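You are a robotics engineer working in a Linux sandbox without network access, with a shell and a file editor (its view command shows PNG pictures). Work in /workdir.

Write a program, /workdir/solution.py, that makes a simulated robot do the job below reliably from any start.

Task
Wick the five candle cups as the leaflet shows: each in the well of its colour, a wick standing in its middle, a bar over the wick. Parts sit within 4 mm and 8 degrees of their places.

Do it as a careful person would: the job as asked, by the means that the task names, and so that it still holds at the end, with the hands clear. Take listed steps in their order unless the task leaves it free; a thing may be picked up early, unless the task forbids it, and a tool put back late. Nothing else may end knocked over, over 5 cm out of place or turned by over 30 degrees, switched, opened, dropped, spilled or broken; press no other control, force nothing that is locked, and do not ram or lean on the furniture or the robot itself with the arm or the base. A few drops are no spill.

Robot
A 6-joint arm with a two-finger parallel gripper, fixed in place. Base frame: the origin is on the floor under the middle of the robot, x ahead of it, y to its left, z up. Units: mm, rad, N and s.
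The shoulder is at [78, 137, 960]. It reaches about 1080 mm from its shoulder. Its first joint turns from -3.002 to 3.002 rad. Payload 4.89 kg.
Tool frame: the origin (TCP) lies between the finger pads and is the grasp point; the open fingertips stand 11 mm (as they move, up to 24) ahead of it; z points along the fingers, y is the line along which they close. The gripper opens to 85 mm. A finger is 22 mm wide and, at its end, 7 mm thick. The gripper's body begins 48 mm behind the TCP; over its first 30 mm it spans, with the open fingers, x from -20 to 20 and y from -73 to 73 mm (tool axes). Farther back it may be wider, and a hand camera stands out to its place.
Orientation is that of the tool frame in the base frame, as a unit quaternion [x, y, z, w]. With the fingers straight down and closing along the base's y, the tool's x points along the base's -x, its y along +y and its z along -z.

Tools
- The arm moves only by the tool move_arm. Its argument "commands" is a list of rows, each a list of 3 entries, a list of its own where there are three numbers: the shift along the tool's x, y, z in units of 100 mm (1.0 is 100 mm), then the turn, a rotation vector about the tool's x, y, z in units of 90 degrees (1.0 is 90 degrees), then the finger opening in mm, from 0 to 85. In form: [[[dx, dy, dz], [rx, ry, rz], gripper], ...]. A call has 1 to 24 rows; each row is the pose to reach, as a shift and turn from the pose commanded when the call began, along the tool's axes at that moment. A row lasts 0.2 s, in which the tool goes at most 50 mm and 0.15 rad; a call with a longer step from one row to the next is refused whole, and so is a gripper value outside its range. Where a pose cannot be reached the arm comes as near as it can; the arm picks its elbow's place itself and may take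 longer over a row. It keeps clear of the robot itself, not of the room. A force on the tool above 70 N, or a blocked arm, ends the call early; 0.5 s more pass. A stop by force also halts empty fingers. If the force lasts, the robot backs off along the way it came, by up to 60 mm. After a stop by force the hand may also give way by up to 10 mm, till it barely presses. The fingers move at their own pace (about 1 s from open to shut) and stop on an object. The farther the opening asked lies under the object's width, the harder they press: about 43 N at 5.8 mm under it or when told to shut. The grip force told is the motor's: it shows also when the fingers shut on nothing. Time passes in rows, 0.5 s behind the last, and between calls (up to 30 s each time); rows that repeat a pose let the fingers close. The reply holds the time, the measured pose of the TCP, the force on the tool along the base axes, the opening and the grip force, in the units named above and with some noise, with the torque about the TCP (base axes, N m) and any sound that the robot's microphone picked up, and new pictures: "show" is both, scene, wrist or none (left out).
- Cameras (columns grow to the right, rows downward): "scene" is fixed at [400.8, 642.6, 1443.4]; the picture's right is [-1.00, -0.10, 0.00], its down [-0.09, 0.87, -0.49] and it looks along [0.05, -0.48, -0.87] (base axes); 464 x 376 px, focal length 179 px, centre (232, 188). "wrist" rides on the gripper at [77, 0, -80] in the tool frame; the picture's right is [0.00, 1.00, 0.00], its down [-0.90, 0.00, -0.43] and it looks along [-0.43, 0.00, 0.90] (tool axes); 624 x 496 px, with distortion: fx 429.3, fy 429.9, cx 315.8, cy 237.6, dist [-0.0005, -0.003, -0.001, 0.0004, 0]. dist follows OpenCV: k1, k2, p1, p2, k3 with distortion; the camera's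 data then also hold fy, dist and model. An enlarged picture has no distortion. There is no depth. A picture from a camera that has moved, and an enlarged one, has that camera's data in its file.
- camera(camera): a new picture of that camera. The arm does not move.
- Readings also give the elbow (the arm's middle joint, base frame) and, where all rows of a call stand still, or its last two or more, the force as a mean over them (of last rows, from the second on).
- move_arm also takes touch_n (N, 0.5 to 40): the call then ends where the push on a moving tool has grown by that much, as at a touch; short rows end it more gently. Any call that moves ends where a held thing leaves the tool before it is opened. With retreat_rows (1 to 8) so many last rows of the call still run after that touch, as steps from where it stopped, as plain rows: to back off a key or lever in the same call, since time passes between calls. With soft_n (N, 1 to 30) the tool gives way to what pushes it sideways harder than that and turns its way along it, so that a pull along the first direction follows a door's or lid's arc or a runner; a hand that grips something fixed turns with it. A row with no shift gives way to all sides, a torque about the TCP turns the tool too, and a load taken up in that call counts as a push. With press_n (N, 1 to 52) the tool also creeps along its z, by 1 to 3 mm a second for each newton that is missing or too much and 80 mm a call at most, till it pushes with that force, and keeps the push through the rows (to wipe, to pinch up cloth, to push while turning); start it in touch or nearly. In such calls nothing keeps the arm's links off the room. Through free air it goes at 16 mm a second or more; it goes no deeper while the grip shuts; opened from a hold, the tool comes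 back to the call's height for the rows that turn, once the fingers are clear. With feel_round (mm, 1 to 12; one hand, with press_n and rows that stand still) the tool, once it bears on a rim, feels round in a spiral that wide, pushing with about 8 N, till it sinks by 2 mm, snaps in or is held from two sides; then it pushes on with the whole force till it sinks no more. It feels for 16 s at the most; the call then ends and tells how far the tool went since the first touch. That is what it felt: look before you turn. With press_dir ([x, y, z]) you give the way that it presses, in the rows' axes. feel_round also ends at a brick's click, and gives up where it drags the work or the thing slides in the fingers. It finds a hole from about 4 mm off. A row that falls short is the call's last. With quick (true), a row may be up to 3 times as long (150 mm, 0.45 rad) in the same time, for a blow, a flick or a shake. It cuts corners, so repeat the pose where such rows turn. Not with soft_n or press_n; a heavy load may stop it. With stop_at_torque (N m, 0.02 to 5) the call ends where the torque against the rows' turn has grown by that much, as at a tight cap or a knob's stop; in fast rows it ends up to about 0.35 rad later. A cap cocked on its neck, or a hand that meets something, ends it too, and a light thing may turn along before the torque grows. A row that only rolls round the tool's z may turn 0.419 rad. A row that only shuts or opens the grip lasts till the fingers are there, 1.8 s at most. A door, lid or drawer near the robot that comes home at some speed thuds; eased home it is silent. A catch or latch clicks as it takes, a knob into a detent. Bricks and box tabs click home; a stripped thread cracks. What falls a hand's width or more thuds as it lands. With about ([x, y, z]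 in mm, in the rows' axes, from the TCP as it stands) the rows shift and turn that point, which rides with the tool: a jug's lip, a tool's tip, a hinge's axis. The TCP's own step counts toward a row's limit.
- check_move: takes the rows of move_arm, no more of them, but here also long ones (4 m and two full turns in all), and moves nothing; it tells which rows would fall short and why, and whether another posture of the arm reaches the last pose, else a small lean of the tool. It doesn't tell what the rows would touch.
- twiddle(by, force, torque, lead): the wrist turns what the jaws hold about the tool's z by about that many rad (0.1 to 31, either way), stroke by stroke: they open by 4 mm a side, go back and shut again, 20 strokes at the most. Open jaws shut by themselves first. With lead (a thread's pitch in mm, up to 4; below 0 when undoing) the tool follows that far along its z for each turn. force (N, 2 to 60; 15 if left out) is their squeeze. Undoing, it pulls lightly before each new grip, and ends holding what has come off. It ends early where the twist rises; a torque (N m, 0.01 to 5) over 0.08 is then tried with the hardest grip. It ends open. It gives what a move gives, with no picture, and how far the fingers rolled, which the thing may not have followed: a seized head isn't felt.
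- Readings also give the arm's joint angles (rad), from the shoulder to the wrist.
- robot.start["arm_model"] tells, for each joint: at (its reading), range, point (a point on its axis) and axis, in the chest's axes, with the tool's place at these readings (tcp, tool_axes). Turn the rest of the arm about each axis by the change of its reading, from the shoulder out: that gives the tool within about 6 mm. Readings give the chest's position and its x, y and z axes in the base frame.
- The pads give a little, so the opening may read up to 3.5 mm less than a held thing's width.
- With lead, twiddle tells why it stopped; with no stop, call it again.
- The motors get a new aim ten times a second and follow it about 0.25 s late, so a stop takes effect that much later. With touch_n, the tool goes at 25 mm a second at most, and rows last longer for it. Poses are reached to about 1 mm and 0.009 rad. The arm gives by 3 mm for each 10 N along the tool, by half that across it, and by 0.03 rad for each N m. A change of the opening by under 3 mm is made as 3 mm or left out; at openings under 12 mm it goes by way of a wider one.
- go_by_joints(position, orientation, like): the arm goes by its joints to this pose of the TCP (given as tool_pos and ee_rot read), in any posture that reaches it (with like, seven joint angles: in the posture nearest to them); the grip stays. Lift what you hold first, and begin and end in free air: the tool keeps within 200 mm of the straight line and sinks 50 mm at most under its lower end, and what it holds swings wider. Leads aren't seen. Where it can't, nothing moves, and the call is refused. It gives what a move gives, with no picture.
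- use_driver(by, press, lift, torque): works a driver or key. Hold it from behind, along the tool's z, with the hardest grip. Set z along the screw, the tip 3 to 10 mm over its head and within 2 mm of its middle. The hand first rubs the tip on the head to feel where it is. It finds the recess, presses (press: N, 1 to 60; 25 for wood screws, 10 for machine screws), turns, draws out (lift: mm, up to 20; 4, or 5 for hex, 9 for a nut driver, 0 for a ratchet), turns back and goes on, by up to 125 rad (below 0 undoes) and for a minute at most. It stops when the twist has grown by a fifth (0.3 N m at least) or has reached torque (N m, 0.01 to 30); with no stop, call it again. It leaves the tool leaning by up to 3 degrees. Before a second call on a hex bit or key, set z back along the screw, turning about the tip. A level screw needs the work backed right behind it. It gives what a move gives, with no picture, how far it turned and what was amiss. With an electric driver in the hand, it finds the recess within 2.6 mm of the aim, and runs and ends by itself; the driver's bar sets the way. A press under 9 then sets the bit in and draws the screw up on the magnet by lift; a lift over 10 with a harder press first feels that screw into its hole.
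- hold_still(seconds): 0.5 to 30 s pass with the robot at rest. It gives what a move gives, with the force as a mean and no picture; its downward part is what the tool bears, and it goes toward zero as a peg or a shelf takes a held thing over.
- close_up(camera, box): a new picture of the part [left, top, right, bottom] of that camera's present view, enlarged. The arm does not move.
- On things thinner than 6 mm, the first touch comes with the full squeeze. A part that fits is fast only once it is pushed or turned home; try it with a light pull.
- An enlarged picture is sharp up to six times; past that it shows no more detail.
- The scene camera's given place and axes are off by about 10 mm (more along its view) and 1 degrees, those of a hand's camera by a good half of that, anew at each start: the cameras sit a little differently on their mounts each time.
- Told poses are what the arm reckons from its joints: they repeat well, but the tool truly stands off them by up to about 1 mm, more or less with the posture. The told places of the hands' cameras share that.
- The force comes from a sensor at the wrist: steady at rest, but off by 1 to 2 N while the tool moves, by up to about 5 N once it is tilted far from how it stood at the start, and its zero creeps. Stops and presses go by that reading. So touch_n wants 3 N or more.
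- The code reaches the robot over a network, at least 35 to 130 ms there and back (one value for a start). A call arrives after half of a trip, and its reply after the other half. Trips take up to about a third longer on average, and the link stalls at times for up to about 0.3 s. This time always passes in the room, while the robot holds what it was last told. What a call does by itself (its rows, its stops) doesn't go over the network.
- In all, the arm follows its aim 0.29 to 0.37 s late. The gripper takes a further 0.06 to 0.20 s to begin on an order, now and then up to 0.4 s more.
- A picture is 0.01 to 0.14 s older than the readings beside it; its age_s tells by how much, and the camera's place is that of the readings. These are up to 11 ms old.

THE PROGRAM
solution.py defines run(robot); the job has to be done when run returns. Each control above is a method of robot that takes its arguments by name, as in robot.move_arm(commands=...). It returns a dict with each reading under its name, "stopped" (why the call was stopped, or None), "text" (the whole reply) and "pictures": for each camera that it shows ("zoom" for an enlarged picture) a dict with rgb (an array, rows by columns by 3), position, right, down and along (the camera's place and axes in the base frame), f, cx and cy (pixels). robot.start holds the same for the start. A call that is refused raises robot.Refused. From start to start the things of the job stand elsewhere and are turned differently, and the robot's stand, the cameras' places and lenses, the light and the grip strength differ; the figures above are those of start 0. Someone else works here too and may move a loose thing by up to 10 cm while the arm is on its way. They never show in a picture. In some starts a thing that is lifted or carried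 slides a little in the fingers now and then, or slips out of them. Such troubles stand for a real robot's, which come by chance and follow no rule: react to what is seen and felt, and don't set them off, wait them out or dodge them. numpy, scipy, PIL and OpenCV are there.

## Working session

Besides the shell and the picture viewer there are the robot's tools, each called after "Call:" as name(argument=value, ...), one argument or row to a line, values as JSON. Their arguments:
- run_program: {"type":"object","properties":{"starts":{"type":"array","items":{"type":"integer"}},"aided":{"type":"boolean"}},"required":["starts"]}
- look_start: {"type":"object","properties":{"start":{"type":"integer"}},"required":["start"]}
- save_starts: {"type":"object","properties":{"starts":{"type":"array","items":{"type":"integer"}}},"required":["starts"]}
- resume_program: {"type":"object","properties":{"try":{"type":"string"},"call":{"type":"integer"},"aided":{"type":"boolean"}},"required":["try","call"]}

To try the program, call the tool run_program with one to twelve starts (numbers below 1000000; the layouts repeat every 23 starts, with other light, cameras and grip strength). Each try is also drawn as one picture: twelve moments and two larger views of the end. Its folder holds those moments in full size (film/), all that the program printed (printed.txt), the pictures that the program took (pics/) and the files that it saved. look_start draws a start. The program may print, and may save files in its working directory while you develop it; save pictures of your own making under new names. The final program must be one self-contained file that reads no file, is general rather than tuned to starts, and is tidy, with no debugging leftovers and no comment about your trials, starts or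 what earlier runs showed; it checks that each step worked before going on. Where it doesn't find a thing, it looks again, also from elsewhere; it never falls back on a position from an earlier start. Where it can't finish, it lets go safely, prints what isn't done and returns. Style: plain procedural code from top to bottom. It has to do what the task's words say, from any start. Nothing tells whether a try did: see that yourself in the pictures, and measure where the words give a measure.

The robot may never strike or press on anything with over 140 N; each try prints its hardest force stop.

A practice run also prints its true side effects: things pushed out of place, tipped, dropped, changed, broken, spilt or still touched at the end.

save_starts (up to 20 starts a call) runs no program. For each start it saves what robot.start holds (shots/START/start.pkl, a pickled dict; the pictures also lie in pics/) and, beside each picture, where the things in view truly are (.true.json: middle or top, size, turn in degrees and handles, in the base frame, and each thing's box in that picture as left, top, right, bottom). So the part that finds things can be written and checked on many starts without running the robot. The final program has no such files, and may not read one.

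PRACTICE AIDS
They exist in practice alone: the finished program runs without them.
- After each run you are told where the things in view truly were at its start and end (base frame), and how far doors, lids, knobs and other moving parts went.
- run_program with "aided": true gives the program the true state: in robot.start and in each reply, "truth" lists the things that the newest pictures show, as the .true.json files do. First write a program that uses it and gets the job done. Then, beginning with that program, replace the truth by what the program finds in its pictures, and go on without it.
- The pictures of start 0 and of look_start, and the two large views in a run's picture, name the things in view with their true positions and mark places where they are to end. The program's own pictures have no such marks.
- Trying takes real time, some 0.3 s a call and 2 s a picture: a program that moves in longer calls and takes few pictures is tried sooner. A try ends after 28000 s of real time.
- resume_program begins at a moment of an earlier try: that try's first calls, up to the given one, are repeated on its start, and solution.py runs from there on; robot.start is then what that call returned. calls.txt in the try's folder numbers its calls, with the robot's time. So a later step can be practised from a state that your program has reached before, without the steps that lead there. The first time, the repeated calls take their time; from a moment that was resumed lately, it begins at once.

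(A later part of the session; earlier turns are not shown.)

```bash
cd /workdir; ls runs/032_start184 runs/032_start184/pics | head -80; grep -v ' stock \|parts:\|in cup\|   well\|mouth vote' runs/032_start184/log.txt | cut -c1-170 | tail -90
```

```text
runs/032_start184:
calls.txt
d0015_stock.jpg
d0016_pick_cup.jpg
d0016_pick_cup.pkl
d0020_hold_cup.jpg
d0020_hold_cup.pkl
d0020_jig_jig.jpg
d0020_jig_jig.pkl
d0025_left_cup.jpg
d0025_left_cup.pkl
d0026_pick_cup.jpg
d0026_pick_cup.pkl
d0030_hold_cup.jpg
d0030_hold_cup.pkl
d0030_jig_jig.jpg
d0030_jig_jig.pkl
d0035_left_cup.jpg
d0035_left_cup.pkl
d0036_pick_cup.jpg
d0036_pick_cup.pkl
d0040_hold_cup.jpg
d0040_hold_cup.pkl
d0040_jig_jig.jpg
d0040_jig_jig.pkl
d0045_left_cup.jpg
d0045_left_cup.pkl
d0046_pick_cup.jpg
d0046_pick_cup.pkl
d0055_stock.jpg
d0060_pick_cup.jpg
d0060_pick_cup.pkl
d0065_hold_cup.jpg
d0065_hold_cup.pkl
d0065_jig_jig.jpg
d0065_jig_jig.pkl
d0070_left_cup.jpg
d0070_left_cup.pkl
d0071_pick_cup.jpg
d0071_pick_cup.pkl
d0075_hold_cup.jpg
d0075_hold_cup.pkl
d0075_jig_jig.jpg
d0075_jig_jig.pkl
d0080_left_cup.jpg
d0080_left_cup.pkl
d0084_stock.jpg
d0085_pick_wick.jpg
d0085_pick_wick.pkl
d0089_hold_wick.jpg
d0089_hold_wick.pkl
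d0089_target_cup.jpg
d0089_target_cup.pkl
d0095_left_wick.jpg
d0095_left_wick.pkl
d0096_pick_wick.jpg
d0096_pick_wick.pkl
d0100_hold_wick.jpg
d0100_hold_wick.pkl
d0100_target_cup.jpg
d0100_target_cup.pkl
d0106_left_wick.jpg
d0106_left_wick.pkl
d0107_pick_wick.jpg
d0107_pick_wick.pkl
d0108_pick_wick.jpg
d0108_pick_wick.pkl
d0112_hold_wick.jpg
d0112_hold_wick.pkl
d0112_target_cup.jpg
d0112_target_cup.pkl
d0118_left_wick.jpg
d0118_left_wick.pkl
d0119_pick_wick.jpg
d0119_pick_wick.pkl
d0123_hold_wick.jpg
d0123_hold_wick.pkl
d0123_target_cup.jpg
d0123_target_cup.pkl
d0129_left_wick.jpg
 138   349s   slid off [ 0.4 -0.6  0. ] force [1.0, -0.1, 0.4] None
 141   353s     left wick mark 0.90 d [-1.9 -0.6 -0. ] rot [ 0.  -0.   0.1] vs truth [ 0.2 -0.1  0.2] tilt 0/0
 145   363s pick bar [656.  669.9 762.8] tilt 0 -> well 0 0 cost 7 grip 16/34 lean 15 askew [0. 0. 0.]
 147   371s     pick bar mark 0.74 d [-0.  -0.4  0. ] rot [-0.  -0.6 -1.2] vs truth [ 1.  -0.6 -0.2] tilt 1/0
 150   375s   grip missed -0.4 gap 15.9 force 26 None
 152   382s     hold bar mark 0.64 d [ 0.7  1.4 -2.8] rot [-1.4 -2.6  0.2] vs truth [ 1.3  1.5 -3.5] tilt 3/1
 158   396s pick bar [655.8 580.9 761.5] tilt 0 -> well 0 0 cost 2 grip 16/34 lean 0 askew [0. 0. 0.]
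 159   400s     pick bar mark 0.72 d [-0.3 -0.2  0.2] rot [-0.  -0.2  0. ] vs truth [ 1.6 -0.3 -1.3] tilt 1/0
 162   404s   grip missed 1.0 gap 15.9 force 26 None
 163   410s     hold bar mark 0.66 d [ 0.1 -0.5 -0.6] rot [ 0.   0.4 -0. ] vs truth [ 1.   0.5 -0.4] tilt 0/0
 163   410s     target cup mark 0.80 d [0.6 0.2 0. ] rot [0. 0. 0.] vs truth [0.7 0.3 0.2] tilt 0/0
 163   410s     target wick mark 0.73 d [0.1 0.2 0. ] rot [-0. -0. -0.] vs truth [0.6 0.2 0.2] tilt 0/0
 163   410s STAGED OFFSET
 165   414s   put missed -0.1 off [0.  0.4] force [-0.1, 0.0, 0.8] stopped in row 3: the force on the tool 
 168   419s     left bar mark 0.63 d [3.3 0.2 0. ] rot [ 0.  -0.  -0.1] vs truth [ 0.4  0.3 -0.3] tilt 0/0
 169   421s     left bar mark 0.58 d [3.  0.2 0. ] rot [-0.  -0.  -0.1] vs truth [ 0.2  0.3 -0.3] tilt 0/0
 175   440s INSPECT 0
 178   450s pick bar [641.2 710.2 753. ] tilt 0 -> well 1 1 cost 20 grip 16/25 lean 0 askew [0. 0. 0.]
 179   455s     pick bar mark 0.82 d [-2.3 -1.7  0.3] rot [ 0.   1.6 -0.1] vs truth [-0.1 -0.5 -1.7] tilt 1/0
 179   455s pick bar [638.9 708.5 753.3] tilt 1 -> well 1 1 cost 15 grip 16/34 lean 13 askew [ 0. -0.  0.]
 181   464s     pick bar mark 0.61 d [3.6 0.8 0.1] rot [-0.  -1.3 -0.7] vs truth [ 3.5  0.3 -1.6] tilt 0/0
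 183   466s TROUBLE [619.9 707.  781.5] the fingers met something on their way to a bar
 187   475s pick bar [755.9 569.5 762.3] tilt 0 -> well 1 1 cost 6 grip 16/34 lean 15 askew [ 0. -0.  0.]
 188   480s     pick bar mark 0.65 d [ 0.6 -0.1  0. ] rot [-0.  -0.2 -0.1] vs truth [ 1.5 -0.6 -0.7] tilt 0/0
 191   484s   grip missed -0.1 gap 15.9 force 26 None
 192   490s     hold bar mark 0.68 d [ 0.1 -0.6  0.5] rot [-0.7  0.3 -0. ] vs truth [ 0.7  0.2 -0.8] tilt 1/1
 192   490s     target cup mark 0.84 d [-0.  -0.4  0. ] rot [0. 0. 0.] vs truth [ 1.1 -0.4  0.2] tilt 0/0
 192   490s     target wick mark 0.67 d [ 0.3  1.2 -0. ] rot [-0. -0.  0.] vs truth [1.7 1.7 0.2] tilt 0/0
 194   494s   put missed 0.2 off [-0.1  0.8] force [-0.2, -0.8, 1.5] stopped in row 3: the force on the tool 
 197   499s     left bar mark 0.74 d [ 0.8 -0.  -0. ] rot [ 0.  -0.  -0.1] vs truth [ 0.9  0.9 -0.3] tilt 0/0
 197   499s pick bar [764.7 714.6 753. ] tilt 4 -> well 2 2 cost 24 grip 16/34 lean 30 askew [0. 0. 0.]
 198   503s     pick bar mark 0.86 d [ 0.4  0.4 -0.1] rot [-0.   0.6 -0.3] vs truth [ 1.1 -0.1 -0.1] tilt 5/5
 201   507s   grip missed 0.6 gap 15.9 force 27 None
 202   511s     hold bar mark 0.73 d [ 0.   0.7 -0.2] rot [-0.1 -0.8  0.1] vs truth [0.9 0.7 0.2] tilt 1/1
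 202   511s     target cup mark 0.60 d [-0.2  0.9 -0. ] rot [ 0. -0.  0.] vs truth [1.  0.7 0.2] tilt 0/0
 202   511s     target wick mark 0.66 d [ 0.1  0.9 -0. ] rot [-0.  0.  0.] vs truth [0.8 1.  0.2] tilt 0/0
 204   516s   put missed 0.4 off [ 0.  -0.1] force [-0.3, -0.4, 1.7] stopped in row 3: the force on the tool 
 207   520s     left bar mark 0.88 d [ 0.2 -0.1 -0. ] rot [ 0. -0.  0.] vs truth [ 1.4 -0.3 -0.3] tilt 0/0
 207   520s pick bar [266.4 692.2 819.7] tilt 0 -> well 0 0 cost 7 grip 66/84 lean 0 askew [0. 0. 0.]
 208   526s     pick bar mark 0.81 d [-0.5 -0.2 -0. ] rot [-0.4  0.5  0.1] vs truth [ 0.9  0.  -0.4] tilt 1/0
 211   530s   grip missed 0.4 gap 65.9 force 19 None
 212   532s     hold bar mark 0.68 d [-0.2 -0.   0.1] rot [-0.3 -0.4  0. ] vs truth [0.7 0.7 0.1] tilt 1/1
 212   532s     target cup mark 0.79 d [0.9 0.3 0. ] rot [0. 0. 0.] vs truth [1.  0.4 0.2] tilt 0/0
 212   532s     target wick mark 0.90 d [ 0.1 -0.1  0. ] rot [-0.1 -0.  -0. ] vs truth [ 0.6 -0.1  0.2] tilt 0/0
 212   532s STAGED OFFSET
 214   537s   put missed 0.4 off [0.5 0.8] force [-0.4, 0.2, 0.9] stopped in row 3: the force on the tool 
 217   541s     left bar mark 0.84 d [-4.3  1.   0. ] rot [-0.   0.  -0.1] vs truth [-0.1  0.1 -0.3] tilt 0/0
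 218   544s     left bar mark 0.79 d [-4.1  0.8  0. ] rot [-0.   0.  -0.1] vs truth [-0.  -0.  -0.3] tilt 0/0
 225   566s INSPECT 0
 228   576s pick bar [495.8 498.7 754.9] tilt 0 -> well 3 3 cost 0 grip 16/34 lean 0 askew [0. 0. 0.]
 229   581s     pick bar mark 0.74 d [ 0.   0.3 -0.1] rot [ 0.   0.2 -0.1] vs truth [ 0.8  0.  -0.2] tilt 0/0
 232   585s   grip missed -0.4 gap 15.9 force 26 None
 233   588s     hold bar mark 0.74 d [-0.   0.1 -0.3] rot [-0.5 -0.   0.1] vs truth [ 0.7  0.1 -0.1] tilt 1/1
 233   588s     target cup mark 0.75 d [-0.3  0.2  0. ] rot [ 0.  0. -0.] vs truth [ 0.9 -0.1  0.2] tilt 0/0
 233   588s     target wick mark 0.85 d [0.1 0.3 0. ] rot [-0. -0. -0.] vs truth [1.  0.2 0.2] tilt 0/0
 235   593s   put missed -0.1 off [0.  1.4] force [-0.4, -0.1, 0.8] stopped in row 3: the force on the tool 
 238   597s     left bar mark 0.70 d [ 0.1  0.9 -0. ] rot [-0.  -0.   0.1] vs truth [ 1.2 -0.4 -0.3] tilt 0/0
 238   597s pick bar [640.  708.5 755.1] tilt 0 -> well 4 4 cost 58 grip 16/69 lean 15 askew [ 0. -0. 50.]
 239   600s     pick bar mark 0.82 d [0.2 0.4 0. ] rot [-0.   0.2 -0. ] vs truth [ 1.2 -0.1  0.1] tilt 0/0
 242   604s   LAG 9.5 0.7
 242   604s   grip missed -0.4 gap 5.5 force 3 None
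 243   607s TROUBLE [652.  706.9 787.6] the fingers didn't close on a bar
 244   608s   LAG 9.5 0.6
 248   618s pick bar [642.2 698.9 754.7] tilt 0 -> well 4 4 cost 37 grip 16/45 lean 0 askew [  0.   0. -25.]
 249   633s     pick bar mark 0.79 d [-0.3 -0.2 -0. ] rot [-0.   0.1 -0.1] vs truth [ 0.8 -0.3 -0.3] tilt 0/0
 252   636s   grip missed -0.1 gap 22.9 force 31 None
 253   638s TROUBLE [626.5 701.6 779.4] the fingers didn't close on a bar
 257   651s pick bar [641.6 701.8 755.2] tilt 0 -> well 4 4 cost 36 grip 16/45 lean 0 askew [  0.   0. -25.]
 258   657s     pick bar mark 0.70 d [-0.2  0.3 -0.1] rot [-0.   0.3 -0.6] vs truth [0.3 0.1 0.2] tilt 1/0
 261   660s   LAG 4.9 0.9
 261   660s   grip missed -0.3 gap 23.7 force 32 None
 262   662s TROUBLE [626.8 708.5 779.6] the fingers didn't close on a bar
 266   672s pick bar [259.2 693.1 819.7] tilt 0 -> well 0 0 cost 9 grip 66/84 lean 0 askew [0. 0. 0.]
 267   677s     pick bar mark 0.88 d [-0.5 -0.1 -0. ] rot [ 0.   0.1 -0. ] vs truth [ 0.7  0.  -0.3] tilt 0/0
 270   682s   grip missed 0.1 gap 65.9 force 19 None
 271   684s     hold bar mark 0.69 d [-0.1 -0.1  0. ] rot [-0.9  0.1  0.2] vs truth [-0.2  0.5 -0.3] tilt 1/0
 271   684s     target cup mark 0.77 d [0.3 0.2 0. ] rot [ 0.  0. -0.] vs truth [0.4 0.3 0.2] tilt 0/0
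 271   684s     target wick mark 0.90 d [-0.7 -0.1  0. ] rot [-0.1 -0.   0. ] vs truth [ 0.8 -0.2  0.2] tilt 0/0
 273   689s   put missed 0.2 off [-0.   0.3] force [-0.3, 0.4, 0.8] stopped in row 3: the force on the tool 
 276   693s     left bar mark 0.84 d [-0.2  0.4  0. ] rot [-0.  0. -0.] vs truth [-0.   0.5 -0.3] tilt 0/0
 276   693s pick bar [641.6 706.  755.1] tilt 0 -> well 4 4 cost 31 grip 16/45 lean 14 askew [-0. -0. 25.]
 277   698s     pick bar mark 0.75 d [-0.3  0.2  0. ] rot [ 0.  -0.9  0.3] vs truth [ 0.2 -0.7  0.1] tilt 1/0
 280   702s   grip missed 0.5 gap 15.9 force 21 None
 282   713s     hold bar mark 0.74 d [ 0.2 -1.  -3.9] rot [-0.5  0.8  0.2] vs truth [ 1.  -1.  -1.6] tilt 1/2
 283   714s     hold bar mark 0.73 d [-0.  -0.1 -0.3] rot [-0.2 -0.3  0. ] vs truth [ 0.5 -0.6 -1.3] tilt 0/1
 283   714s     target cup mark 0.76 d [-1.1 -0.6 -0. ] rot [ 0.  0. -0.] vs truth [ 1.1 -0.1  0.2] tilt 0/0
 283   714s     target wick mark 0.78 d [-0.1 -0.   0. ] rot [-0.  0.  0.] vs truth [ 1.2 -0.1  0.2] tilt 0/0
 285   719s   put missed -0.7 off [-0.3  0.3] force [-0.3, 0.5, 1.3] stopped in row 3: the force on the tool 
 288   723s     left bar mark 0.76 d [-0.1 -0.2 -0. ] rot [0.  0.  0.1] vs truth [ 2.1  0.3 -0.3] tilt 0/0
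 294   742s END undone [] cpu 86 MB 318
```

```bash
cd /workdir; ls runs/032_start184 | grep -E '^d0(17[5-9]|18[0-7]|23[89]|24|25)' ; ls runs/032_start184 | grep -v '^d0'; cat src/a_shapes.py | sed -n 1,140p
```

```text
d0175_stock.jpg
d0178_stock.jpg
d0179_pick_bar.jpg
d0179_pick_bar.pkl
d0181_pick_bar.jpg
d0181_pick_bar.pkl
d0187_stock.jpg
d0238_left_bar.jpg
d0238_left_bar.pkl
d0239_pick_bar.jpg
d0239_pick_bar.pkl
d0248_stock.jpg
d0249_pick_bar.jpg
d0249_pick_bar.pkl
d0257_stock.jpg
d0258_pick_bar.jpg
d0258_pick_bar.pkl
calls.txt
film
film.png
log.txt
pics
printed.txt
s0015.pkl
s0055.pkl
s0084.pkl
s0145.pkl
s0158.pkl
s0175.pkl
s0178.pkl
s0187.pkl
s0225.pkl
s0228.pkl
s0248.pkl
s0257.pkl
s0266.pkl
s0293.pkl
solution.py
"""Wick five candle cups: cups into the wells of their colours, then wicks, then bars.

Everything is found by fitting its outline to pictures of the hand's camera. Each part is looked at
before it is taken, in the hand, and in its seat; what isn't right is looked for again and redone.

Lengths are in mm. A pose is a 4 x 4 matrix in the base frame. A part's own frame lies at its
middle, with z pointing up when it stands as it should.
"""
import itertools
from functools import lru_cache
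from types import SimpleNamespace as Record

import cv2
import numpy as np
from numpy.linalg import inv, norm
from scipy.spatial.transform import Rotation

X, Y, Z = np.eye(3)

CAMERA_PLACE = (77, 0, -80)
CAMERA_AXES = np.array([(0, 1, 0), (-0.9028, 0, -0.43), (-0.43, 0, 0.9028)]).T

# The jig's and the board's frames lie in their top faces, with x along their length.
JIG_SIZE = (370, 96, 25)
WELLS = np.array([(72.0 * k, 8, 0) for k in range(-2, 3)])
ALL_WELLS = range(len(WELLS))
LABELS = np.array([(72.0 * k, -34, 0.5) for k in range(-2, 3)])
WELL_DEPTH = 12
CUP_FLOOR = 6.5
BOARD_SIZE = (860, 300, 9)
RAILS = [(x, 35, 6) for x in (233, 267, 333, 367)]
RAIL_SIZE = (6, 140, 12)
# The leaflet's frame lies in the middle of its lower edge; the sheet leans back from there.
LEAFLET_SIZE = (420, 326)
LEAFLET_LEAN = 36
KINDS = ("cup", "wick", "bar")
HALF_HEIGHT = {"cup": 27.5, "wick": 40, "bar": 6}
ROD_RADIUS = 1.75
BAR_PROFILE = [(33, 6), (-33, 6), (-33, -6), (-28.7, -6), (-27, -2), (27, -2), (28.7, -6), (33, -6)]


# ---------------------------------------------------------------- poses

def frame(rotation=np.eye(3), position=(0, 0, 0)):
    pose = np.eye(4)
    pose[:3, :3], pose[:3, 3] = rotation, position
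    return pose


def shift(*offset):
    return frame(position=offset)


def turn(axis, degrees):
    return frame(Rotation.from_rotvec(np.radians(degrees) * np.asarray(axis)).as_matrix())


def twist(vector):
    return frame(Rotation.from_rotvec(vector[3:]).as_matrix(), vector[:3])


def twist_of(pose):
    return np.r_[pose[:3, 3], Rotation.from_matrix(pose[:3, :3]).as_rotvec()]


def carry(pose, points):
    return np.asarray(points) @ pose[:3, :3].T + pose[:3, 3]


def unit(vector):
    return vector / (norm(vector, axis=-1, keepdims=True) + 1e-12)


def angle(a, b):
    return np.degrees(np.arccos(np.clip(unit(a) @ unit(b), -1, 1)))


def heading(vector):
    return np.degrees(np.arctan2(vector[1], vector[0]))


def distance(a, b):
    return norm(a[:3, 3] - b[:3, 3])


def level_distance(a, b):
    return norm(a[:2, 3] - b[:2, 3])


def about_axis(position, axis):
    """Pose of a round part with this axis; its y is level."""
    return shift(*position) @ turn(Z, heading(axis)) @ turn(Y, angle(axis, Z))


def tipped(wick, degrees, yaw=0):
    """A wick's pose, tipped about its tab toward this heading in its own frame."""
    return wick @ shift(0, 0, -40) @ turn(Z, yaw) @ turn(Y, degrees) @ turn(Z, -yaw) @ shift(0, 0, 40)


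def grid(*axes):
    return np.array(list(itertools.product(*axes)), float)


def span(half, step):
    return np.arange(-half, half + 0.01, step)


# ---------------------------------------------------------------- outlines
# An outline's row holds a point, the edge's direction and the normals of the two faces there.

def line(a, b, normal, other=None, step=4.0):
    a, b = np.array(a, float), np.array(b, float)
    count = max(2, int(norm(b - a) / step))
    along = (np.arange(count)[:, None] + 0.5) / count
    rest = np.r_[unit(b - a), normal, normal if other is None else other]
    return np.c_[a + along * (b - a), np.tile(rest, (count, 1))]


def ring(centre, radius, count, up=0, out=0):
    """A circle between a face looking up (1) or down (-1) and one looking out (1) or in (-1)."""
    turns = 2 * np.pi * np.arange(count) / count
    spokes = np.c_[np.cos(turns), np.sin(turns), np.zeros(count)]
    return np.c_[centre + radius * spokes, np.cross(Z, spokes),
                 np.tile(up * Z, (count, 1)), out * spokes]


def rectangle(centre, length, width, step):
    corners = centre + np.array([(1, 1, 0), (-1, 1, 0), (-1, -1, 0), (1, -1, 0)]) * (length / 2, width / 2, 0)
    return np.vstack([line(corners[k - 1], corners[k], Z, step=step) for k in range(4)])


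def bar_edges():
    corners = np.array([(x, 0, z) for x, z in BAR_PROFILE])
    normals = unit(np.cross(Y, np.roll(corners, 1, axis=0) - corners)) * -1
    edges = [ring(6 * Z, 2.75, 12, up=1), ring(-2 * Z, 5, 12, up=-1)]
    for k, corner in enumerate(corners):
        edges += [line(corners[k - 1] + side, corner + side, normals[k], side, step=6)
                  for side in (8 * Y, -8 * Y)]
        if corner[2] != -2:
            edges.append(line(corner - 8 * Y, corner + 8 * Y, normals[k], normals[(k + 1) % 8], step=2.5))
```

View /workdir/runs/032_start184/d0239_pick_bar.jpg

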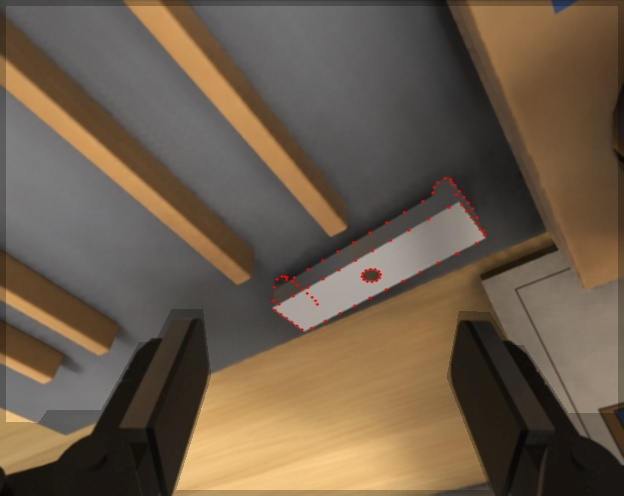

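View /workdir/runs/032_start184/d0181_pick_bar.jpg

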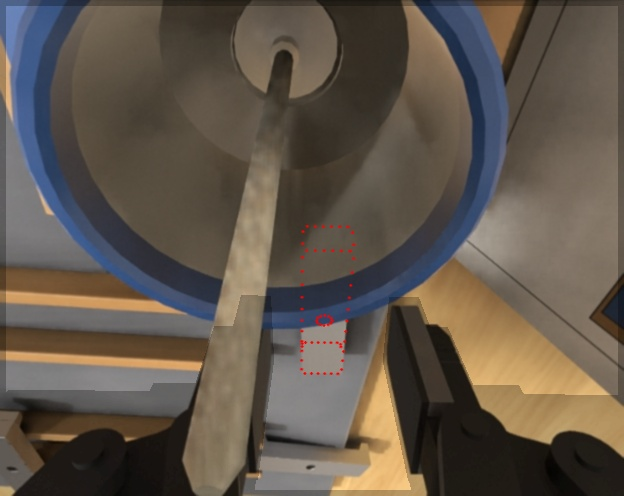

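```bash
cd /workdir; cat tmp/why.py; cat tmp/dev.py; cat src/d_motion.py
```

```text
exec(open('/workdir/tmp/sv.py').read())
MINSP=8
def why(w,p,n=16):
    here=close_to(obstacles(w,p),p.pose[:3,3],380)
    start=p.pose if p.kind=='bar' else about_axis(p.pose[:3,3],p.pose[:3,2])
    rows=[]
    for h in grips(p.kind):
        for pose in turned(p.kind,start):
            tool=pose@h.approach
            if lean(tool)>67 or abs(tool[2,1])>.65: continue
            sp=[reach_left(w,backed_off(tool,k),ARM_FOLDED) for k in (0,70)]
            if min(sp)<MINSP: continue
            worst=(99,)
            for height,gap in ((0,h.opening),(0,h.width),(25,h.opening),(55,h.opening)):
                pts,r=arm_balls(w,backed_off(tool,height),gap)
                g=pts[:,2]-r-ground(w,pts)
                worst=min(worst,(g.min(),'ground',height,(inv(tool)@np.r_[pts[np.argmin(g)],1])[:3].round().astype(int).tolist()))
                for k,b in enumerate(here): worst=min(worst,((gap_to(b,pts)-r).min()-b.margin,'body %s'%inv(b.inverse)[:3,3].round(),height,(inv(tool)@np.r_[pts[np.argmin(gap_to(b,pts)-r)],1])[:3].round().astype(int).tolist()))
            rows.append((worst[0],'w %d/%d cost %.0f lean %.0f dir %.0f reach %s roll %.1f'%(h.width,h.opening,h.cost,lean(tool),heading(tool[:3,2]),np.round(sp),roll_of(w,tool)),worst[1:]))
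    for r in sorted(rows,key=lambda r:-r[0])[:n]: print('%.1f'%r[0],*r[1:])
def odd(w,kind):
    return [p for p in w.parts if p.kind==kind and not among(p,[seated(w,kind,k) for k in ALL_WELLS])]
if __name__=='__main__' and len(sys.argv)>2:
    w=W(sys.argv[1])
    for p in odd(w,sys.argv[2]):
        print(p.kind,p.pose[:3,3],'axis',p.pose[:3,2].round(2).tolist(),'board',carry(inv(w.board),p.pose[:3,3]),'shoulder',w.shoulder,'board heading',heading(w.board[:3,0]))
        p.failed_tools=[]
        print([ (lambda pl: pl and (round(pl.cost),pl.well,round(lean(pl.tool))))(plan_pick(w,p,0,lee)) for lee in (0,2)])
        why(w,p,int(sys.argv[3]) if len(sys.argv)>3 else 10)
import sys,glob,pickle,time,json
import numpy as np, cv2
for f in sorted(glob.glob('/workdir/src/[a-z]_*.py')): exec(compile(open(f).read(),f,'exec'))
np.set_printoptions(precision=1,suppress=True,linewidth=170)
def toolof(o): return frame(Rotation.from_quat(o['ee_rot']).as_matrix(),o['tool_pos'])
def vof(o,mount=np.eye(4)): return make_view(o['pictures']['wrist'],o['finger_gap'],mount)
def overlay(v,items,sc=1,crop=None):
    im=np.uint8(np.clip(v.rgb,0,255))[:,:,::-1].copy(); im[v.free==0]=im[v.free==0]//4*3
    im=cv2.resize(im,None,fx=sc,fy=sc,interpolation=cv2.INTER_CUBIC)
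    for kind,pose in items:
        for u in drawn(v,kind,pose)[1]:
            if abs(u).max()<2000: cv2.circle(im,tuple(np.int32(((u+.5)*sc-.5)*16)),int(16*(1 if sc>1 else .7)),(0,0,255),-1,cv2.LINE_AA,4)
    if crop:
        c=np.int32(project(v,crop[0][:3,3])*sc); im=cv2.getRectSubPix(im,(crop[1],crop[1]),(float(c[0]),float(c[1])))
    return im
def sheet(ims,cols,out='/workdir/tmp/x1.png'):
    ims=list(ims)
    while len(ims)%cols: ims.append(np.zeros_like(ims[0]))
    cv2.imwrite(out,np.vstack([np.hstack(ims[k:k+cols]) for k in range(0,len(ims),cols)]))

# ---------------------------------------------------------------- the arm's reach and the room around the hand

ARM_REACH = 815
ARM_FOLDED = 165
ROLL_LIMIT = 2.9
TRAVEL_HEIGHT = 88


class Trouble(Exception):
    """A step didn't go as expected."""


def wrist_joints(world, position, pointing):
    """The middles of the wrist's three joints for this place and direction of the tool."""
    third = position - 242 * pointing
    x, y, _ = third - world.shoulder
    bearing = np.arctan2(y, x) - np.arcsin(min(1, 133.5 / np.hypot(x, y)))
    side = np.array([-np.sin(bearing), np.cos(bearing), 0])
    second = third - 100 * unit(np.cross(pointing, side))
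    return second - 133.5 * side, second, third


def reach_left(world, tool, nearest=-np.inf):
    """How far the wrist is from the end of the arm's reach, and from a least distance to the stand.

    That distance grows where the wrist gets lower than the shoulder.
    """
    wrist = wrist_joints(world, tool[:3, 3], tool[:3, 2])[0] - world.shoulder
    return min(ARM_REACH - norm(wrist), norm(wrist[:2]) - nearest + min(0, wrist[2] + 40) / 2)


def roll_of(world, tool):
    """The angle of the arm's last joint at this pose."""
    _, second, third = wrist_joints(world, tool[:3, 3], tool[:3, 2])
    x, y, _ = (third - second) @ tool[:3, :3]
    return np.arctan2(y, -x)


def rolled(world, position, pointing, roll):
    """The tool's pose with this place, direction and angle of the last joint."""
    _, second, third = wrist_joints(world, position, pointing)
    y = np.cross(third - second, pointing) / 100
    return frame(np.c_[np.cross(y, pointing), y, pointing], position) @ turn(Z, np.degrees(roll))


def pointing_down(yaw, pitch=0):
    return turn(Z, yaw) @ turn(Y, 180 + pitch)


def lean(tool):
    return angle(tool[:3, 2], -Z)


def way_out(tool):
    """The steepest direction in which the hand can leave without brushing what lies between the pads."""
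    return unit(Z - tool[2, 1] * tool[:3, 1])


def backed_off(tool, height):
    """The pose, raised by this height along the hand's way out."""
    return shift(*way_out(tool) * height / way_out(tool)[2]) @ tool


@lru_cache(maxsize=None)
def hand_balls(gap):
    """Balls (place in the tool's frame, radius) that make up the fingers, the body and the camera."""
    def filled(low, high, step, radius):
        points = grid(*[np.linspace(a, b, int(np.ceil((b - a) / step)) + 1) for a, b in zip(low, high)])
        return np.c_[points, np.full(len(points), radius)]

    finger = np.vstack([filled(*box, step, radius)
                        for box, step, radius in zip(finger_boxes(gap), (4, 6, 8, 11), (0, 0, 1, 3))])
    camera = filled((-16, -14, -17), (16, 14, -5), 11, 9)
    camera[:, :3] = carry(frame(CAMERA_AXES, CAMERA_PLACE), camera[:, :3])
    return np.vstack([finger, finger * (1, -1, 1, 1), camera, filled((-16, -40, -80), (16, 40, -54), 11, 6),
                      filled((30, 0, -120), (70, 0, -110), 20, 20), filled((0, 0, -200), (0, 0, -115), 20, 46),
                      filled((-50, -24, -135), (-50, 24, -95), 20, 16)])


def arm_balls(world, tool, gap):
    """The places and radii of balls that make up the hand and the wrist at this pose."""
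    balls = hand_balls(round(gap))
    first, second, third = wrist_joints(world, tool[:3, 3], tool[:3, 2])
    wrist = np.vstack([third - 30 * tool[:3, 2], np.linspace(third, second, 4), np.linspace(second, first, 5)])
    return np.vstack([carry(tool, balls[:, :3]), wrist]), np.r_[balls[:, 3], np.full(len(wrist), 66)]


def crowding(world, bodies, tool, gap):
    """A cost for how near the hand comes to these solids; infinite if it meets one or the ground."""
    points, radii = arm_balls(world, tool, gap)
    if (points[:, 2] - radii - ground(world, points)).min() < 0:
        return np.inf
    cost = 0
    for body in bodies:
        if body.margin > 10 or (gap_to(body, points[::7]) - radii[::7]).min() < 50:
            spare = (gap_to(body, points) - radii).min() - body.margin
            if spare < 0:
                return np.inf
            cost = max(cost, max(0, body.comfort - spare) ** 2 / 3)
    return cost


def underside(world, tool):
    """The level of the lowest point of the hand and of what it holds."""
    points, radii = arm_balls(world, tool, world.opening)
    level = (points[:, 2] - radii).min()
    return min(level, extent(world.held.kind, tool @ world.in_hand)[0]) if world.held else level


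# ---------------------------------------------------------------- moving

def take_reply(world, reply):
    """Note the readings; with a picture, give its view. The camera's pose is the finer reading."""
    world.reply, world.gap, view = reply, reply["finger_gap"], None
    world.tool = frame(Rotation.from_quat(reply["ee_rot"]).as_matrix(), reply["tool_pos"] + world.offset)
    if "wrist" in (reply.get("pictures") or {}):
        view = make_view(reply["pictures"]["wrist"], world.gap, world.mount, world.camera_place)
        world.offset = view.tool[:3, 3] - reply["tool_pos"]
        world.tool = view.tool
    return view


def in_steps(start, poses, step):
    """The poses with as many more between them as the limits of a row ask for."""
    path = []
    for pose in poses:
        change = twist_of(inv(start) @ pose)
        count = int(max(norm(change[:3]) / step, norm(change[3:]) / 0.14)) + 1
        path += [start @ twist(change * (k + 1) / count) for k in range(count)]
        start = pose
    return path


def as_commands(world, poses):
    """The rows of a call that go through these poses."""
    changes = [twist_of(inv(world.tool) @ pose) for pose in poses]
    return [[list(change[:3] / 100), list(change[3:] / (np.pi / 2)), world.opening] for change in changes]


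def can_pass(world, poses):
    """Whether the robot says that the arm gets through these poses from where it is."""
    return "would fall short" not in world.robot.check_move(commands=as_commands(world, poses))["text"]


def is_at(world, pose, leeway):
    return distance(world.tool, pose) < leeway and angle(world.tool[:3, 2], pose[:3, 2]) < leeway / 2


def move(world, poses, step=45, picture=False, **options):
    """Go through the poses, until a call is stopped or falls short; gives the view from the end if asked."""
    view, done = None, 0
    while done < len(poses):
        rows, last = [], world.tool
        while done < len(poses) and len(rows) < 24:
            path = in_steps(last, [poses[done]], step)
            if len(rows) + len(path) <= 24:
                done += 1
            rows += path[:24 - len(rows)]
            last = rows[-1]
        show = {"show": "wrist"} if picture and done == len(poses) else {}
        view = take_reply(world, world.robot.move_arm(commands=as_commands(world, rows), **options, **show))
        if not is_at(world, last, 4.5) and 'touch_n' not in options and not world.reply['stopped']: log('  LAG %.1f %.1f' % (distance(world.tool, last), angle(world.tool[:3, 2], last[:3, 2]))) #D
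        if world.reply["stopped"] or not is_at(world, last, 16):
            break
    return view


def move_freely(world, poses, step=45, picture=False):
    """Move where nothing should be met; before a picture, let the arm come to rest."""
    view = move(world, poses + poses[-1:] * (2 if picture else 0), step, picture)
    if world.reply["stopped"]:
        raise Trouble(world.reply["stopped"])
    if not is_at(world, poses[-1], 7):
        raise Trouble("the arm falls short")
    return view


def feel_down(world, poses, force):
    """Move until something is touched, and tell by how much the last pose's height was missed."""
    move(world, poses, step=20, touch_n=force)
    return world.tool[2, 3] - poses[-1][2, 3]


def set_opening(world, opening):
    world.opening = float(np.clip(opening, 0, 85))
    move(world, [world.tool])


def is_holding(world, width):
    """Whether the fingers' opening tells of something this wide between them."""
    return max(width - 4.5, 1.5) < world.gap < width + 3


def let_go(world):
    world.held = None
    set_opening(world, world.hold.opening)


def within_reach(world, tool):
    """The pose, drawn toward the robot if it lies at the end of the arm's reach."""
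    inward = unit((world.shoulder - tool[:3, 3]) * (1, 1, 0))
    return shift(*1.2 * max(0, 5 - reach_left(world, tool)) * inward) @ tool


def aloft(world, tool, extra=0):
    """The pose, raised if need be until the hand and its load pass over everything on the table."""
    rise = max(0, world.jig[2, 3] + TRAVEL_HEIGHT - underside(world, tool)) + extra
    return within_reach(world, backed_off(tool, rise))


def swing(world, start, end):
    """Poses from one to another, with the last joint turning within its range."""
    rolls = roll_of(world, start), roll_of(world, end)
    count = int(max(distance(start, end) / 43, abs(rolls[1] - rolls[0]) / 0.125,
                    angle(start[:3, 2], end[:3, 2]) / 7)) + 1
    return [rolled(world, start[:3, 3] * (1 - k) + end[:3, 3] * k, unit(start[:3, 2] * (1 - k) + end[:3, 2] * k),
                   rolls[0] * (1 - k) + rolls[1] * k) for k in np.arange(1, count + 1) / count]


def back_off(world):
    """After a trouble: open the fingers if they have lost their load, and rise; upright, if the wrist is stuck."""
    if world.held and (not is_holding(world, world.hold.width) or "left the tool" in (world.reply["stopped"] or "")):
        let_go(world)
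    clear = aloft(world, world.tool)
    move(world, [clear], step=25)
    if not world.reply["stopped"] and not is_at(world, clear, 7):
        upright = aloft(world, rolled(world, clear[:3, 3], -Z, roll_of(world, clear)))
        move(world, swing(world, world.tool, upright), touch_n=10)


def travel(world, goal):
    """Go up, across and down to a pose, and give the view from there.

    Where the direct way is barred, the hand goes by way of the room before the board.
    """
    start, end = aloft(world, world.tool), aloft(world, goal)
    middle = carry(world.board, (np.clip(carry(inv(world.board), (start + end)[:3, 3] / 2)[0], -150, 150), -120, 160))
    hub = rolled(world, middle, -Z, (roll_of(world, start) + roll_of(world, end)) / 2)
    for stops in ([start, end], [start, hub, end]):
        path = [aloft(world, pose) for a, b in zip(stops, stops[1:]) for pose in swing(world, a, b)]
        if all(crowding(world, surroundings(world), pose, world.opening) < np.inf for pose in path):
            break
    rise = [start, start] if distance(start, world.tool) > 5 else []
    sink = [end, goal] if distance(end, goal) > 1 else []
    return move_freely(world, rise + path + sink, picture=True)
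```

```bash
cd /workdir; cat tmp/sv.py; python tmp/why.py runs/032_start184/s0228.pkl bar 14 2>&1 | cut -c1-190 | head -70
```

```text
exec(open('/workdir/tmp/dev.py').read())
def log(*a,**k): pass
PLACE=[CAMERA_PLACE]
def pics(run): return sorted(glob.glob(run+'/pics/*_wrist.png'))[1:]
def pview(f,mount,gap=85):
    p=json.load(open(f[:-4]+'.json')); p['rgb']=cv2.imread(f)[:,:,::-1].copy(); return make_view(p,gap,mount,PLACE[0])
def first_world(run):
    s=sorted(glob.glob(run+'/s0*.pkl'))[0]; return W(s), int(s[-8:-4])
def survey(run,n=12):
    w,call=first_world(run); return w,[pview(f,w.mount) for f in pics(run)[:n]]

def W(f):
    w=Record(**pickle.load(open(f,'rb')))
    if not hasattr(w,'leaflet'): w.leaflet=behind(w.board)
    PLACE[0]=w.camera_place
    return w
bar [640.  708.5 755.1] axis [-0.0, -0.0, 1.0] board [234.2 124.1   5.4] shoulder [ 59.9   0.1 960. ] board heading -0.18071338027966743
[(58, None, 15), (15, None, 15)]
2.5 w 16/60 cost 41 lean 45 dir 135 reach [20. 16.] roll 1.2 ('body [406. 684. 762.]', 0, [11, -37, 19])
1.1 w 16/60 cost 41 lean 35 dir 135 reach [24. 18.] roll 1.3 ('body [406. 684. 762.]', 0, [11, -37, 19])
1.1 w 16/60 cost 41 lean 35 dir 135 reach [24. 18.] roll -1.8 ('body [406. 684. 762.]', 0, [-11, 37, 19])
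0.5 w 16/69 cost 35 lean 45 dir 135 reach [20. 16.] roll 1.2 ('body [406. 684. 762.]', 0, [11, -41, 16])
0.1 w 16/69 cost 35 lean 15 dir 54 reach [64. 58.] roll 2.9 ('body [673. 619. 756.]', 0, [-11, 34, 16])
0.1 w 16/69 cost 35 lean 15 dir 54 reach [64. 58.] roll -0.2 ('body [673. 619. 756.]', 0, [11, -34, 16])
-0.2 w 16/60 cost 41 lean 25 dir 135 reach [25. 18.] roll 1.4 ('body [406. 684. 762.]', 0, [11, -37, 19])
-0.2 w 16/60 cost 41 lean 25 dir 135 reach [25. 18.] roll -1.7 ('body [406. 684. 762.]', 0, [-11, 37, 19])
-0.8 w 16/25 cost 51 lean 15 dir 5 reach [34. 28.] roll -2.5 ('body [406. 868. 860.]', 0, [-20, -55, -20])
-0.8 w 16/25 cost 39 lean 15 dir 94 reach [44. 50.] roll 0.6 ('ground', 0, [11, -19, 24])
-0.8 w 16/25 cost 39 lean 15 dir 94 reach [44. 50.] roll -2.5 ('ground', 0, [-11, 19, 24])
-1.0 w 16/25 cost 79 lean 15 dir 94 reach [78. 85.] roll -2.5 ('ground', 0, [-11, 19, 24])
-1.0 w 16/25 cost 79 lean 15 dir 94 reach [78. 85.] roll 0.6 ('ground', 0, [11, -19, 24])
-1.1 w 16/36 cost 26 lean 15 dir 30 reach [60. 54.] roll -2.9 ('body [673. 619. 756.]', 0, [4, 26, 19])
bar [495.8 498.7 754.9] axis [-0.0, -0.0, 1.0] board [ 90.5 -86.1   5.2] shoulder [ 59.9   0.1 960. ] board heading -0.18071338027966743
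[(0, None, 0), (0, None, 0)]
5.2 w 66/84 cost 16 lean 15 dir 150 reach [248. 236.] roll 1.1 ('ground', 0, [-11, -40, 17])
5.2 w 66/84 cost 16 lean 15 dir 150 reach [248. 236.] roll -2.1 ('ground', 0, [11, 40, 17])
5.2 w 66/75 cost 22 lean 15 dir 150 reach [248. 236.] roll 1.1 ('ground', 0, [-11, -40, 17])
5.2 w 66/75 cost 22 lean 15 dir 150 reach [248. 236.] roll -2.1 ('ground', 0, [11, 40, 17])
5.2 w 66/84 cost 16 lean 15 dir -30 reach [274. 265.] roll -1.9 ('ground', 0, [-11, 40, 17])
5.2 w 66/84 cost 16 lean 15 dir -30 reach [274. 265.] roll 1.3 ('ground', 0, [11, -40, 17])
5.2 w 66/75 cost 22 lean 15 dir -30 reach [274. 265.] roll -1.9 ('ground', 0, [-11, 40, 17])
5.2 w 66/75 cost 22 lean 15 dir -30 reach [274. 265.] roll 1.3 ('ground', 0, [11, -40, 17])
5.1 w 66/84 cost 16 lean 25 dir 150 reach [232. 221.] roll 1.0 ('ground', 0, [-11, -40, 17])
5.1 w 66/84 cost 16 lean 25 dir 150 reach [232. 221.] roll -2.2 ('ground', 0, [11, 40, 17])
5.1 w 66/75 cost 22 lean 25 dir 150 reach [232. 221.] roll 1.0 ('ground', 0, [-11, -40, 17])
5.1 w 66/75 cost 22 lean 25 dir 150 reach [232. 221.] roll -2.2 ('ground', 0, [11, 40, 17])
5.1 w 66/84 cost 16 lean 25 dir -30 reach [278. 271.] roll -1.8 ('ground', 0, [-11, 40, 17])
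5.1 w 66/84 cost 16 lean 25 dir -30 reach [278. 271.] roll 1.3 ('ground', 0, [11, -40, 17])
bar [259.2 693.1 819.7] axis [-0.0, -0.0, 1.0] board [-146.6  107.6   70. ] shoulder [ 59.9   0.1 960. ] board heading -0.18071338027966743
[(10, 0, 0), (6, 0, 0)]
6.1 w 66/84 cost 16 lean 35 dir -0 reach [228. 217.] roll -1.9 ('body [263. 692. 790.]', 0, [-11, 33, 17])
6.1 w 66/84 cost 16 lean 35 dir -0 reach [228. 217.] roll 1.2 ('body [263. 692. 790.]', 0, [11, -33, 17])
6.1 w 66/75 cost 22 lean 35 dir -0 reach [228. 217.] roll -1.9 ('body [263. 692. 790.]', 0, [-11, 33, 17])
6.1 w 66/75 cost 22 lean 35 dir -0 reach [228. 217.] roll 1.2 ('body [263. 692. 790.]', 0, [11, -33, 17])
6.0 w 16/34 cost 45 lean 45 dir 90 reach [254. 254.] roll 2.6 ('body [263. 692. 790.]', 0, [-4, 8, 24])
6.0 w 16/34 cost 45 lean 45 dir 90 reach [254. 254.] roll -0.5 ('body [263. 692. 790.]', 0, [4, -8, 24])
6.0 w 16/25 cost 51 lean 45 dir 90 reach [254. 254.] roll 2.6 ('body [263. 692. 790.]', 0, [-4, 8, 24])
6.0 w 16/25 cost 51 lean 45 dir 90 reach [254. 254.] roll -0.5 ('body [263. 692. 790.]', 0, [4, -8, 24])
6.0 w 66/84 cost 16 lean 35 dir -0 reach [229. 219.] roll 1.3 ('body [263. 692. 790.]', 0, [-4, -33, 17])
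6.0 w 66/75 cost 22 lean 35 dir -0 reach [229. 219.] roll 1.3 ('body [263. 692. 790.]', 0, [-4, -33, 17])
6.0 w 66/84 cost 16 lean 35 dir -0 reach [229. 219.] roll -1.9 ('body [263. 692. 790.]', 0, [4, 33, 17])
6.0 w 66/75 cost 22 lean 35 dir -0 reach [229. 219.] roll -1.9 ('body [263. 692. 790.]', 0, [4, 33, 17])
6.0 w 66/84 cost 10 lean 35 dir -0 reach [229. 218.] roll -1.9 ('body [263. 692. 790.]', 0, [-4, 33, 17])
6.0 w 66/84 cost 10 lean 35 dir -0 reach [229. 218.] roll 1.3 ('body [263. 692. 790.]', 0, [4, -33, 17])
```

View /workdir/start0/pics/000_scene.png

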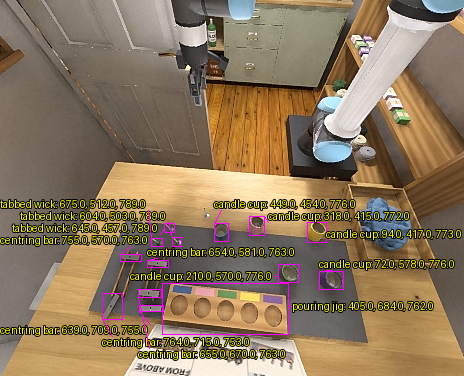

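```bash
cd /workdir; cp -r src tmp/src_v9; cat tmp/t64.py; grep -n "def refit" -A22 src/f_look.py | head -90; grep -n "def obstacles" -B32 -A22 src/*.py | cut -d- -f2- | cut -c1-150 | head -120
```

```text
exec(open('/workdir/tmp/sv.py').read())
def desc(pl):
    if pl is None: return None
    h=pl.hold
    return 'well %s cost %.0f grip %d/%d lean %.0f askew %s x %.0f'%(pl.well,pl.cost,h.width,h.opening,lean(pl.tool),np.degrees(twist_of(h.approach@inv(h.pose))[3:]).round().tolist(),(h.pose@shift(0,0,24))[0,3])
if __name__=='__main__':
  print(len(grips('bar')))
  for f,kind in (('024_start111/s0199','wick'),('024_start33/s0188','bar')):
    w=W('/workdir/runs/'+f+'.pkl')
    for p in [p for p in w.parts if p.kind==kind and not among(p,[seated(w,kind,k) for k in ALL_WELLS])]:
        p.failed_tools=[]; t=time.time(); print(f,desc(plan_pick(w,p,open_wells(w,kind)[0]) or plan_pick(w,p,open_wells(w,kind)[0],True)),'%.1fs'%(time.time()-t))
  seen=set()
  for run in sorted(glob.glob('/workdir/runs/0[12]*_start*'))[::-1]:
    s=int(run.split('start')[1])%23
    fs=sorted(glob.glob(run+'/s0*.pkl'))
    if s in seen or not fs: continue
    w=W(fs[0])
    if len(w.parts)!=15 or any(seated(w,'cup',k) for k in ALL_WELLS): continue
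    seen.add(s); w.held=None
    for kind in KINDS:
        while open_wells(w,kind):
            for q in w.parts: q.failed_tools=[]
            p,well=next_move(w,kind); t=time.time()
            pl=plan_pick(w,p,well) or plan_pick(w,p,well,True)
            if pl is None or pl.cost>30 or pl.well is None or not np.allclose(pl.hold.approach,pl.hold.pose): print(s,kind,p.pose[:3,3].round(),'tilt %.0f'%angle(p.pose[:3,2],Z),desc(pl),'%.1fs'%(time.time()-t),flush=True)
            p.pose=seat(w,kind,well)
  print(sorted(seen))
45:def refit(world, views, part, pose, least=1):
46-    """A part's pose in these views, close to the one expected, and its score."""
47-    kind, views = part.kind, screened(views, obstacles(world, part), pose[:3, 3])
48-    if kind == "cup":
49-        pose = mouth_up(views, pose)
50-    guesses = [pose] + [pose @ turn(X, roll) for roll in (10, -10) if kind == "bar"]
51-    offsets = grid(span(4, 1), span(4, 1), [0] if len(views) == 1 else [-2, 0, 2])
52-    slack = (3, 3, 0.2 if len(views) == 1 else 3, 0.1, 0.1, 0.1)
53-    return settled(world, views, kind, *best_fit(views, kind, guesses, offsets, 1.5, least=least, slack=slack), least)
54-
55-
56:def refit_cup(world, views, well):
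57-    """The pose and the score of the cup that sits in a well."""
58-    place = seat(world, "cup", well)
59-    views = screened(views, obstacles(world, seated(world, "cup", well)), place[:3, 3])
60-    return best_fit(views, "cup", [place], grid(span(4, 1), span(4, 1), [0]), 1.5, slack=FLAT)
61-
62-
63:def refit_in_cup(world, views, cup, *ignored):
64-    """The pose and the score of a wick in a cup at this pose: upright, unless a leaning one fits better."""
65-    upright = shift(*cup[:3, 3] + (CUP_FLOOR + 12.5) * Z)
66-    views, offsets = screened(views, obstacles(world, *ignored), upright[:3, 3]), grid(span(2, 1), span(2, 1), [0])
67-    standing = best_fit(views, "wick", [upright], offsets, 1.5, slack=TIED)
68-    guesses = [shift(0, 0, tilt / 6) @ tipped(upright, tilt, yaw)
69-               for tilt in (3, 6, 9) for yaw in range(0, 360, 30)]
70-    leaning = best_fit(views, "wick", guesses, offsets, 1.5, tries=6, slack=(2, 2, 0.1, 0.05, 0.05, 0.05))
71-    log('     in cup: standing %.2f leaning %.2f tilt %.0f' % (standing[1], leaning[1], angle(leaning[0][:3, 2], Z))) #D
72-    return leaning if leaning[1] > standing[1] + 0.1 else standing
73-
74-
75-def update_jig(world, views):
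76-    """Follow the jig, with what it bears, if it has been moved."""
77-    views = screened(views_of(views, world.jig[:3, 3]), obstacles(world)[1:], world.jig[:3, 3], 200)
78-    if len(views) < 2 or score(views, "jig", world.jig, least=2) > 0.4:
79-        return
80-    guesses = [world.jig @ turn(Z, yaw) for yaw in span(20, 2)]
81-    pose, mark = best_fit(views, "jig", guesses, grid(span(110, 5), span(110, 5), [0]), 3, least=2, slack=FLAT)
82-    log('JIG', pose[:3, 3], mark) #D
83-    if mark > 0.45:
84-        for part in world.parts:
85-            if ground(world, part.pose[:3, 3]) == world.jig[2, 3]:
227-
228-def gap_to(body, points):
229-    """How far these points lie outside a solid."""
230-    beyond = abs(carry(body.inverse, points)) - body.half
231-    x, y, z = beyond[..., 0], beyond[..., 1], beyond[..., 2]
232-    side = np.hypot(np.maximum(x, 0), np.maximum(y, 0)) + np.minimum(np.maximum(x, y), 0) - body.radius
233-    if body.wall:
234-        side = abs(side + body.wall / 2) - body.wall / 2
235-    return np.hypot(np.maximum(side, 0), np.maximum(z, 0)) + np.minimum(np.maximum(side, z), 0)
236-
237-
238-def part_solids(kind, pose):
239-    """The solids that make up a part at this pose."""
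240-    if kind == "cup":
241-        return [solid(pose, (0, 0, 27.5), 26, wall=3.7), solid(pose @ shift(0, 0, -25), (0, 0, 2.5), 26)]
242-    if kind == "wick":
243-        return [solid(pose, (0, 0, 40), ROD_RADIUS, margin=6), solid(pose @ shift(0, 0, -39), (0, 0, 1), 10)]
244-    return [solid(pose @ shift(0, 0, 2), (33, 8, 4))]
245-
246-
247-def surroundings(world):
248-    """The leaflet behind the board, the wall with what hangs on it, and the tray beside the board."""
249-    half = np.array((LEAFLET_SIZE[0] / 2 + 5, 30, LEAFLET_SIZE[1] / 2))
250-    return [solid(world.leaflet @ turn(X, -LEAFLET_LEAN) @ shift(0, *half[1:]), half, margin=18),
251-            solid(world.board @ shift(0, 420, 0), (2000, 100, 2000), margin=20),
252-            solid(world.board @ shift(-620, -180, 0), (150, 260, 102), margin=12)]
253-
254-
255-def among(part, parts):
256-    return any(part is other for other in parts)
257-
258-
src/a_shapes.py:259:def obstacles(world, *ignored):
260-    """The solids of everything that stands on the table, but for the ignored parts."""
261-    bodies = [solid(world.jig @ shift(0, 0, -JIG_SIZE[2] / 2), np.array(JIG_SIZE) / 2)]
262-    bodies += [solid(world.board @ shift(*rail), np.array(RAIL_SIZE) / 2, margin=1, comfort=4)
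263-               for rail in RAILS]
264-    for part in world.parts:
265-        if not among(part, ignored):
266-            bodies += part_solids(part.kind, part.pose)
267-    return bodies + surroundings(world)
268-
269-
270-def close_to(bodies, point, radius):
271-    return [body for body in bodies if gap_to(body, point) < radius]
272-
273-
274-def ground(world, points):
275-    """The height of the table, the board or the jig under these points."""
276-    points = np.asarray(points, float)
277-    heights = np.full(points.shape[:-1], world.board[2, 3] - BOARD_SIZE[2])
278-    for pose, size in ((world.board, BOARD_SIZE), (world.jig, JIG_SIZE)):
279-        inside = (abs(carry(inv(pose), points)[..., :2]) < np.array(size[:2]) / 2).all(-1)
280-        heights = np.where(inside, pose[2, 3], heights)
281-    return heights
```

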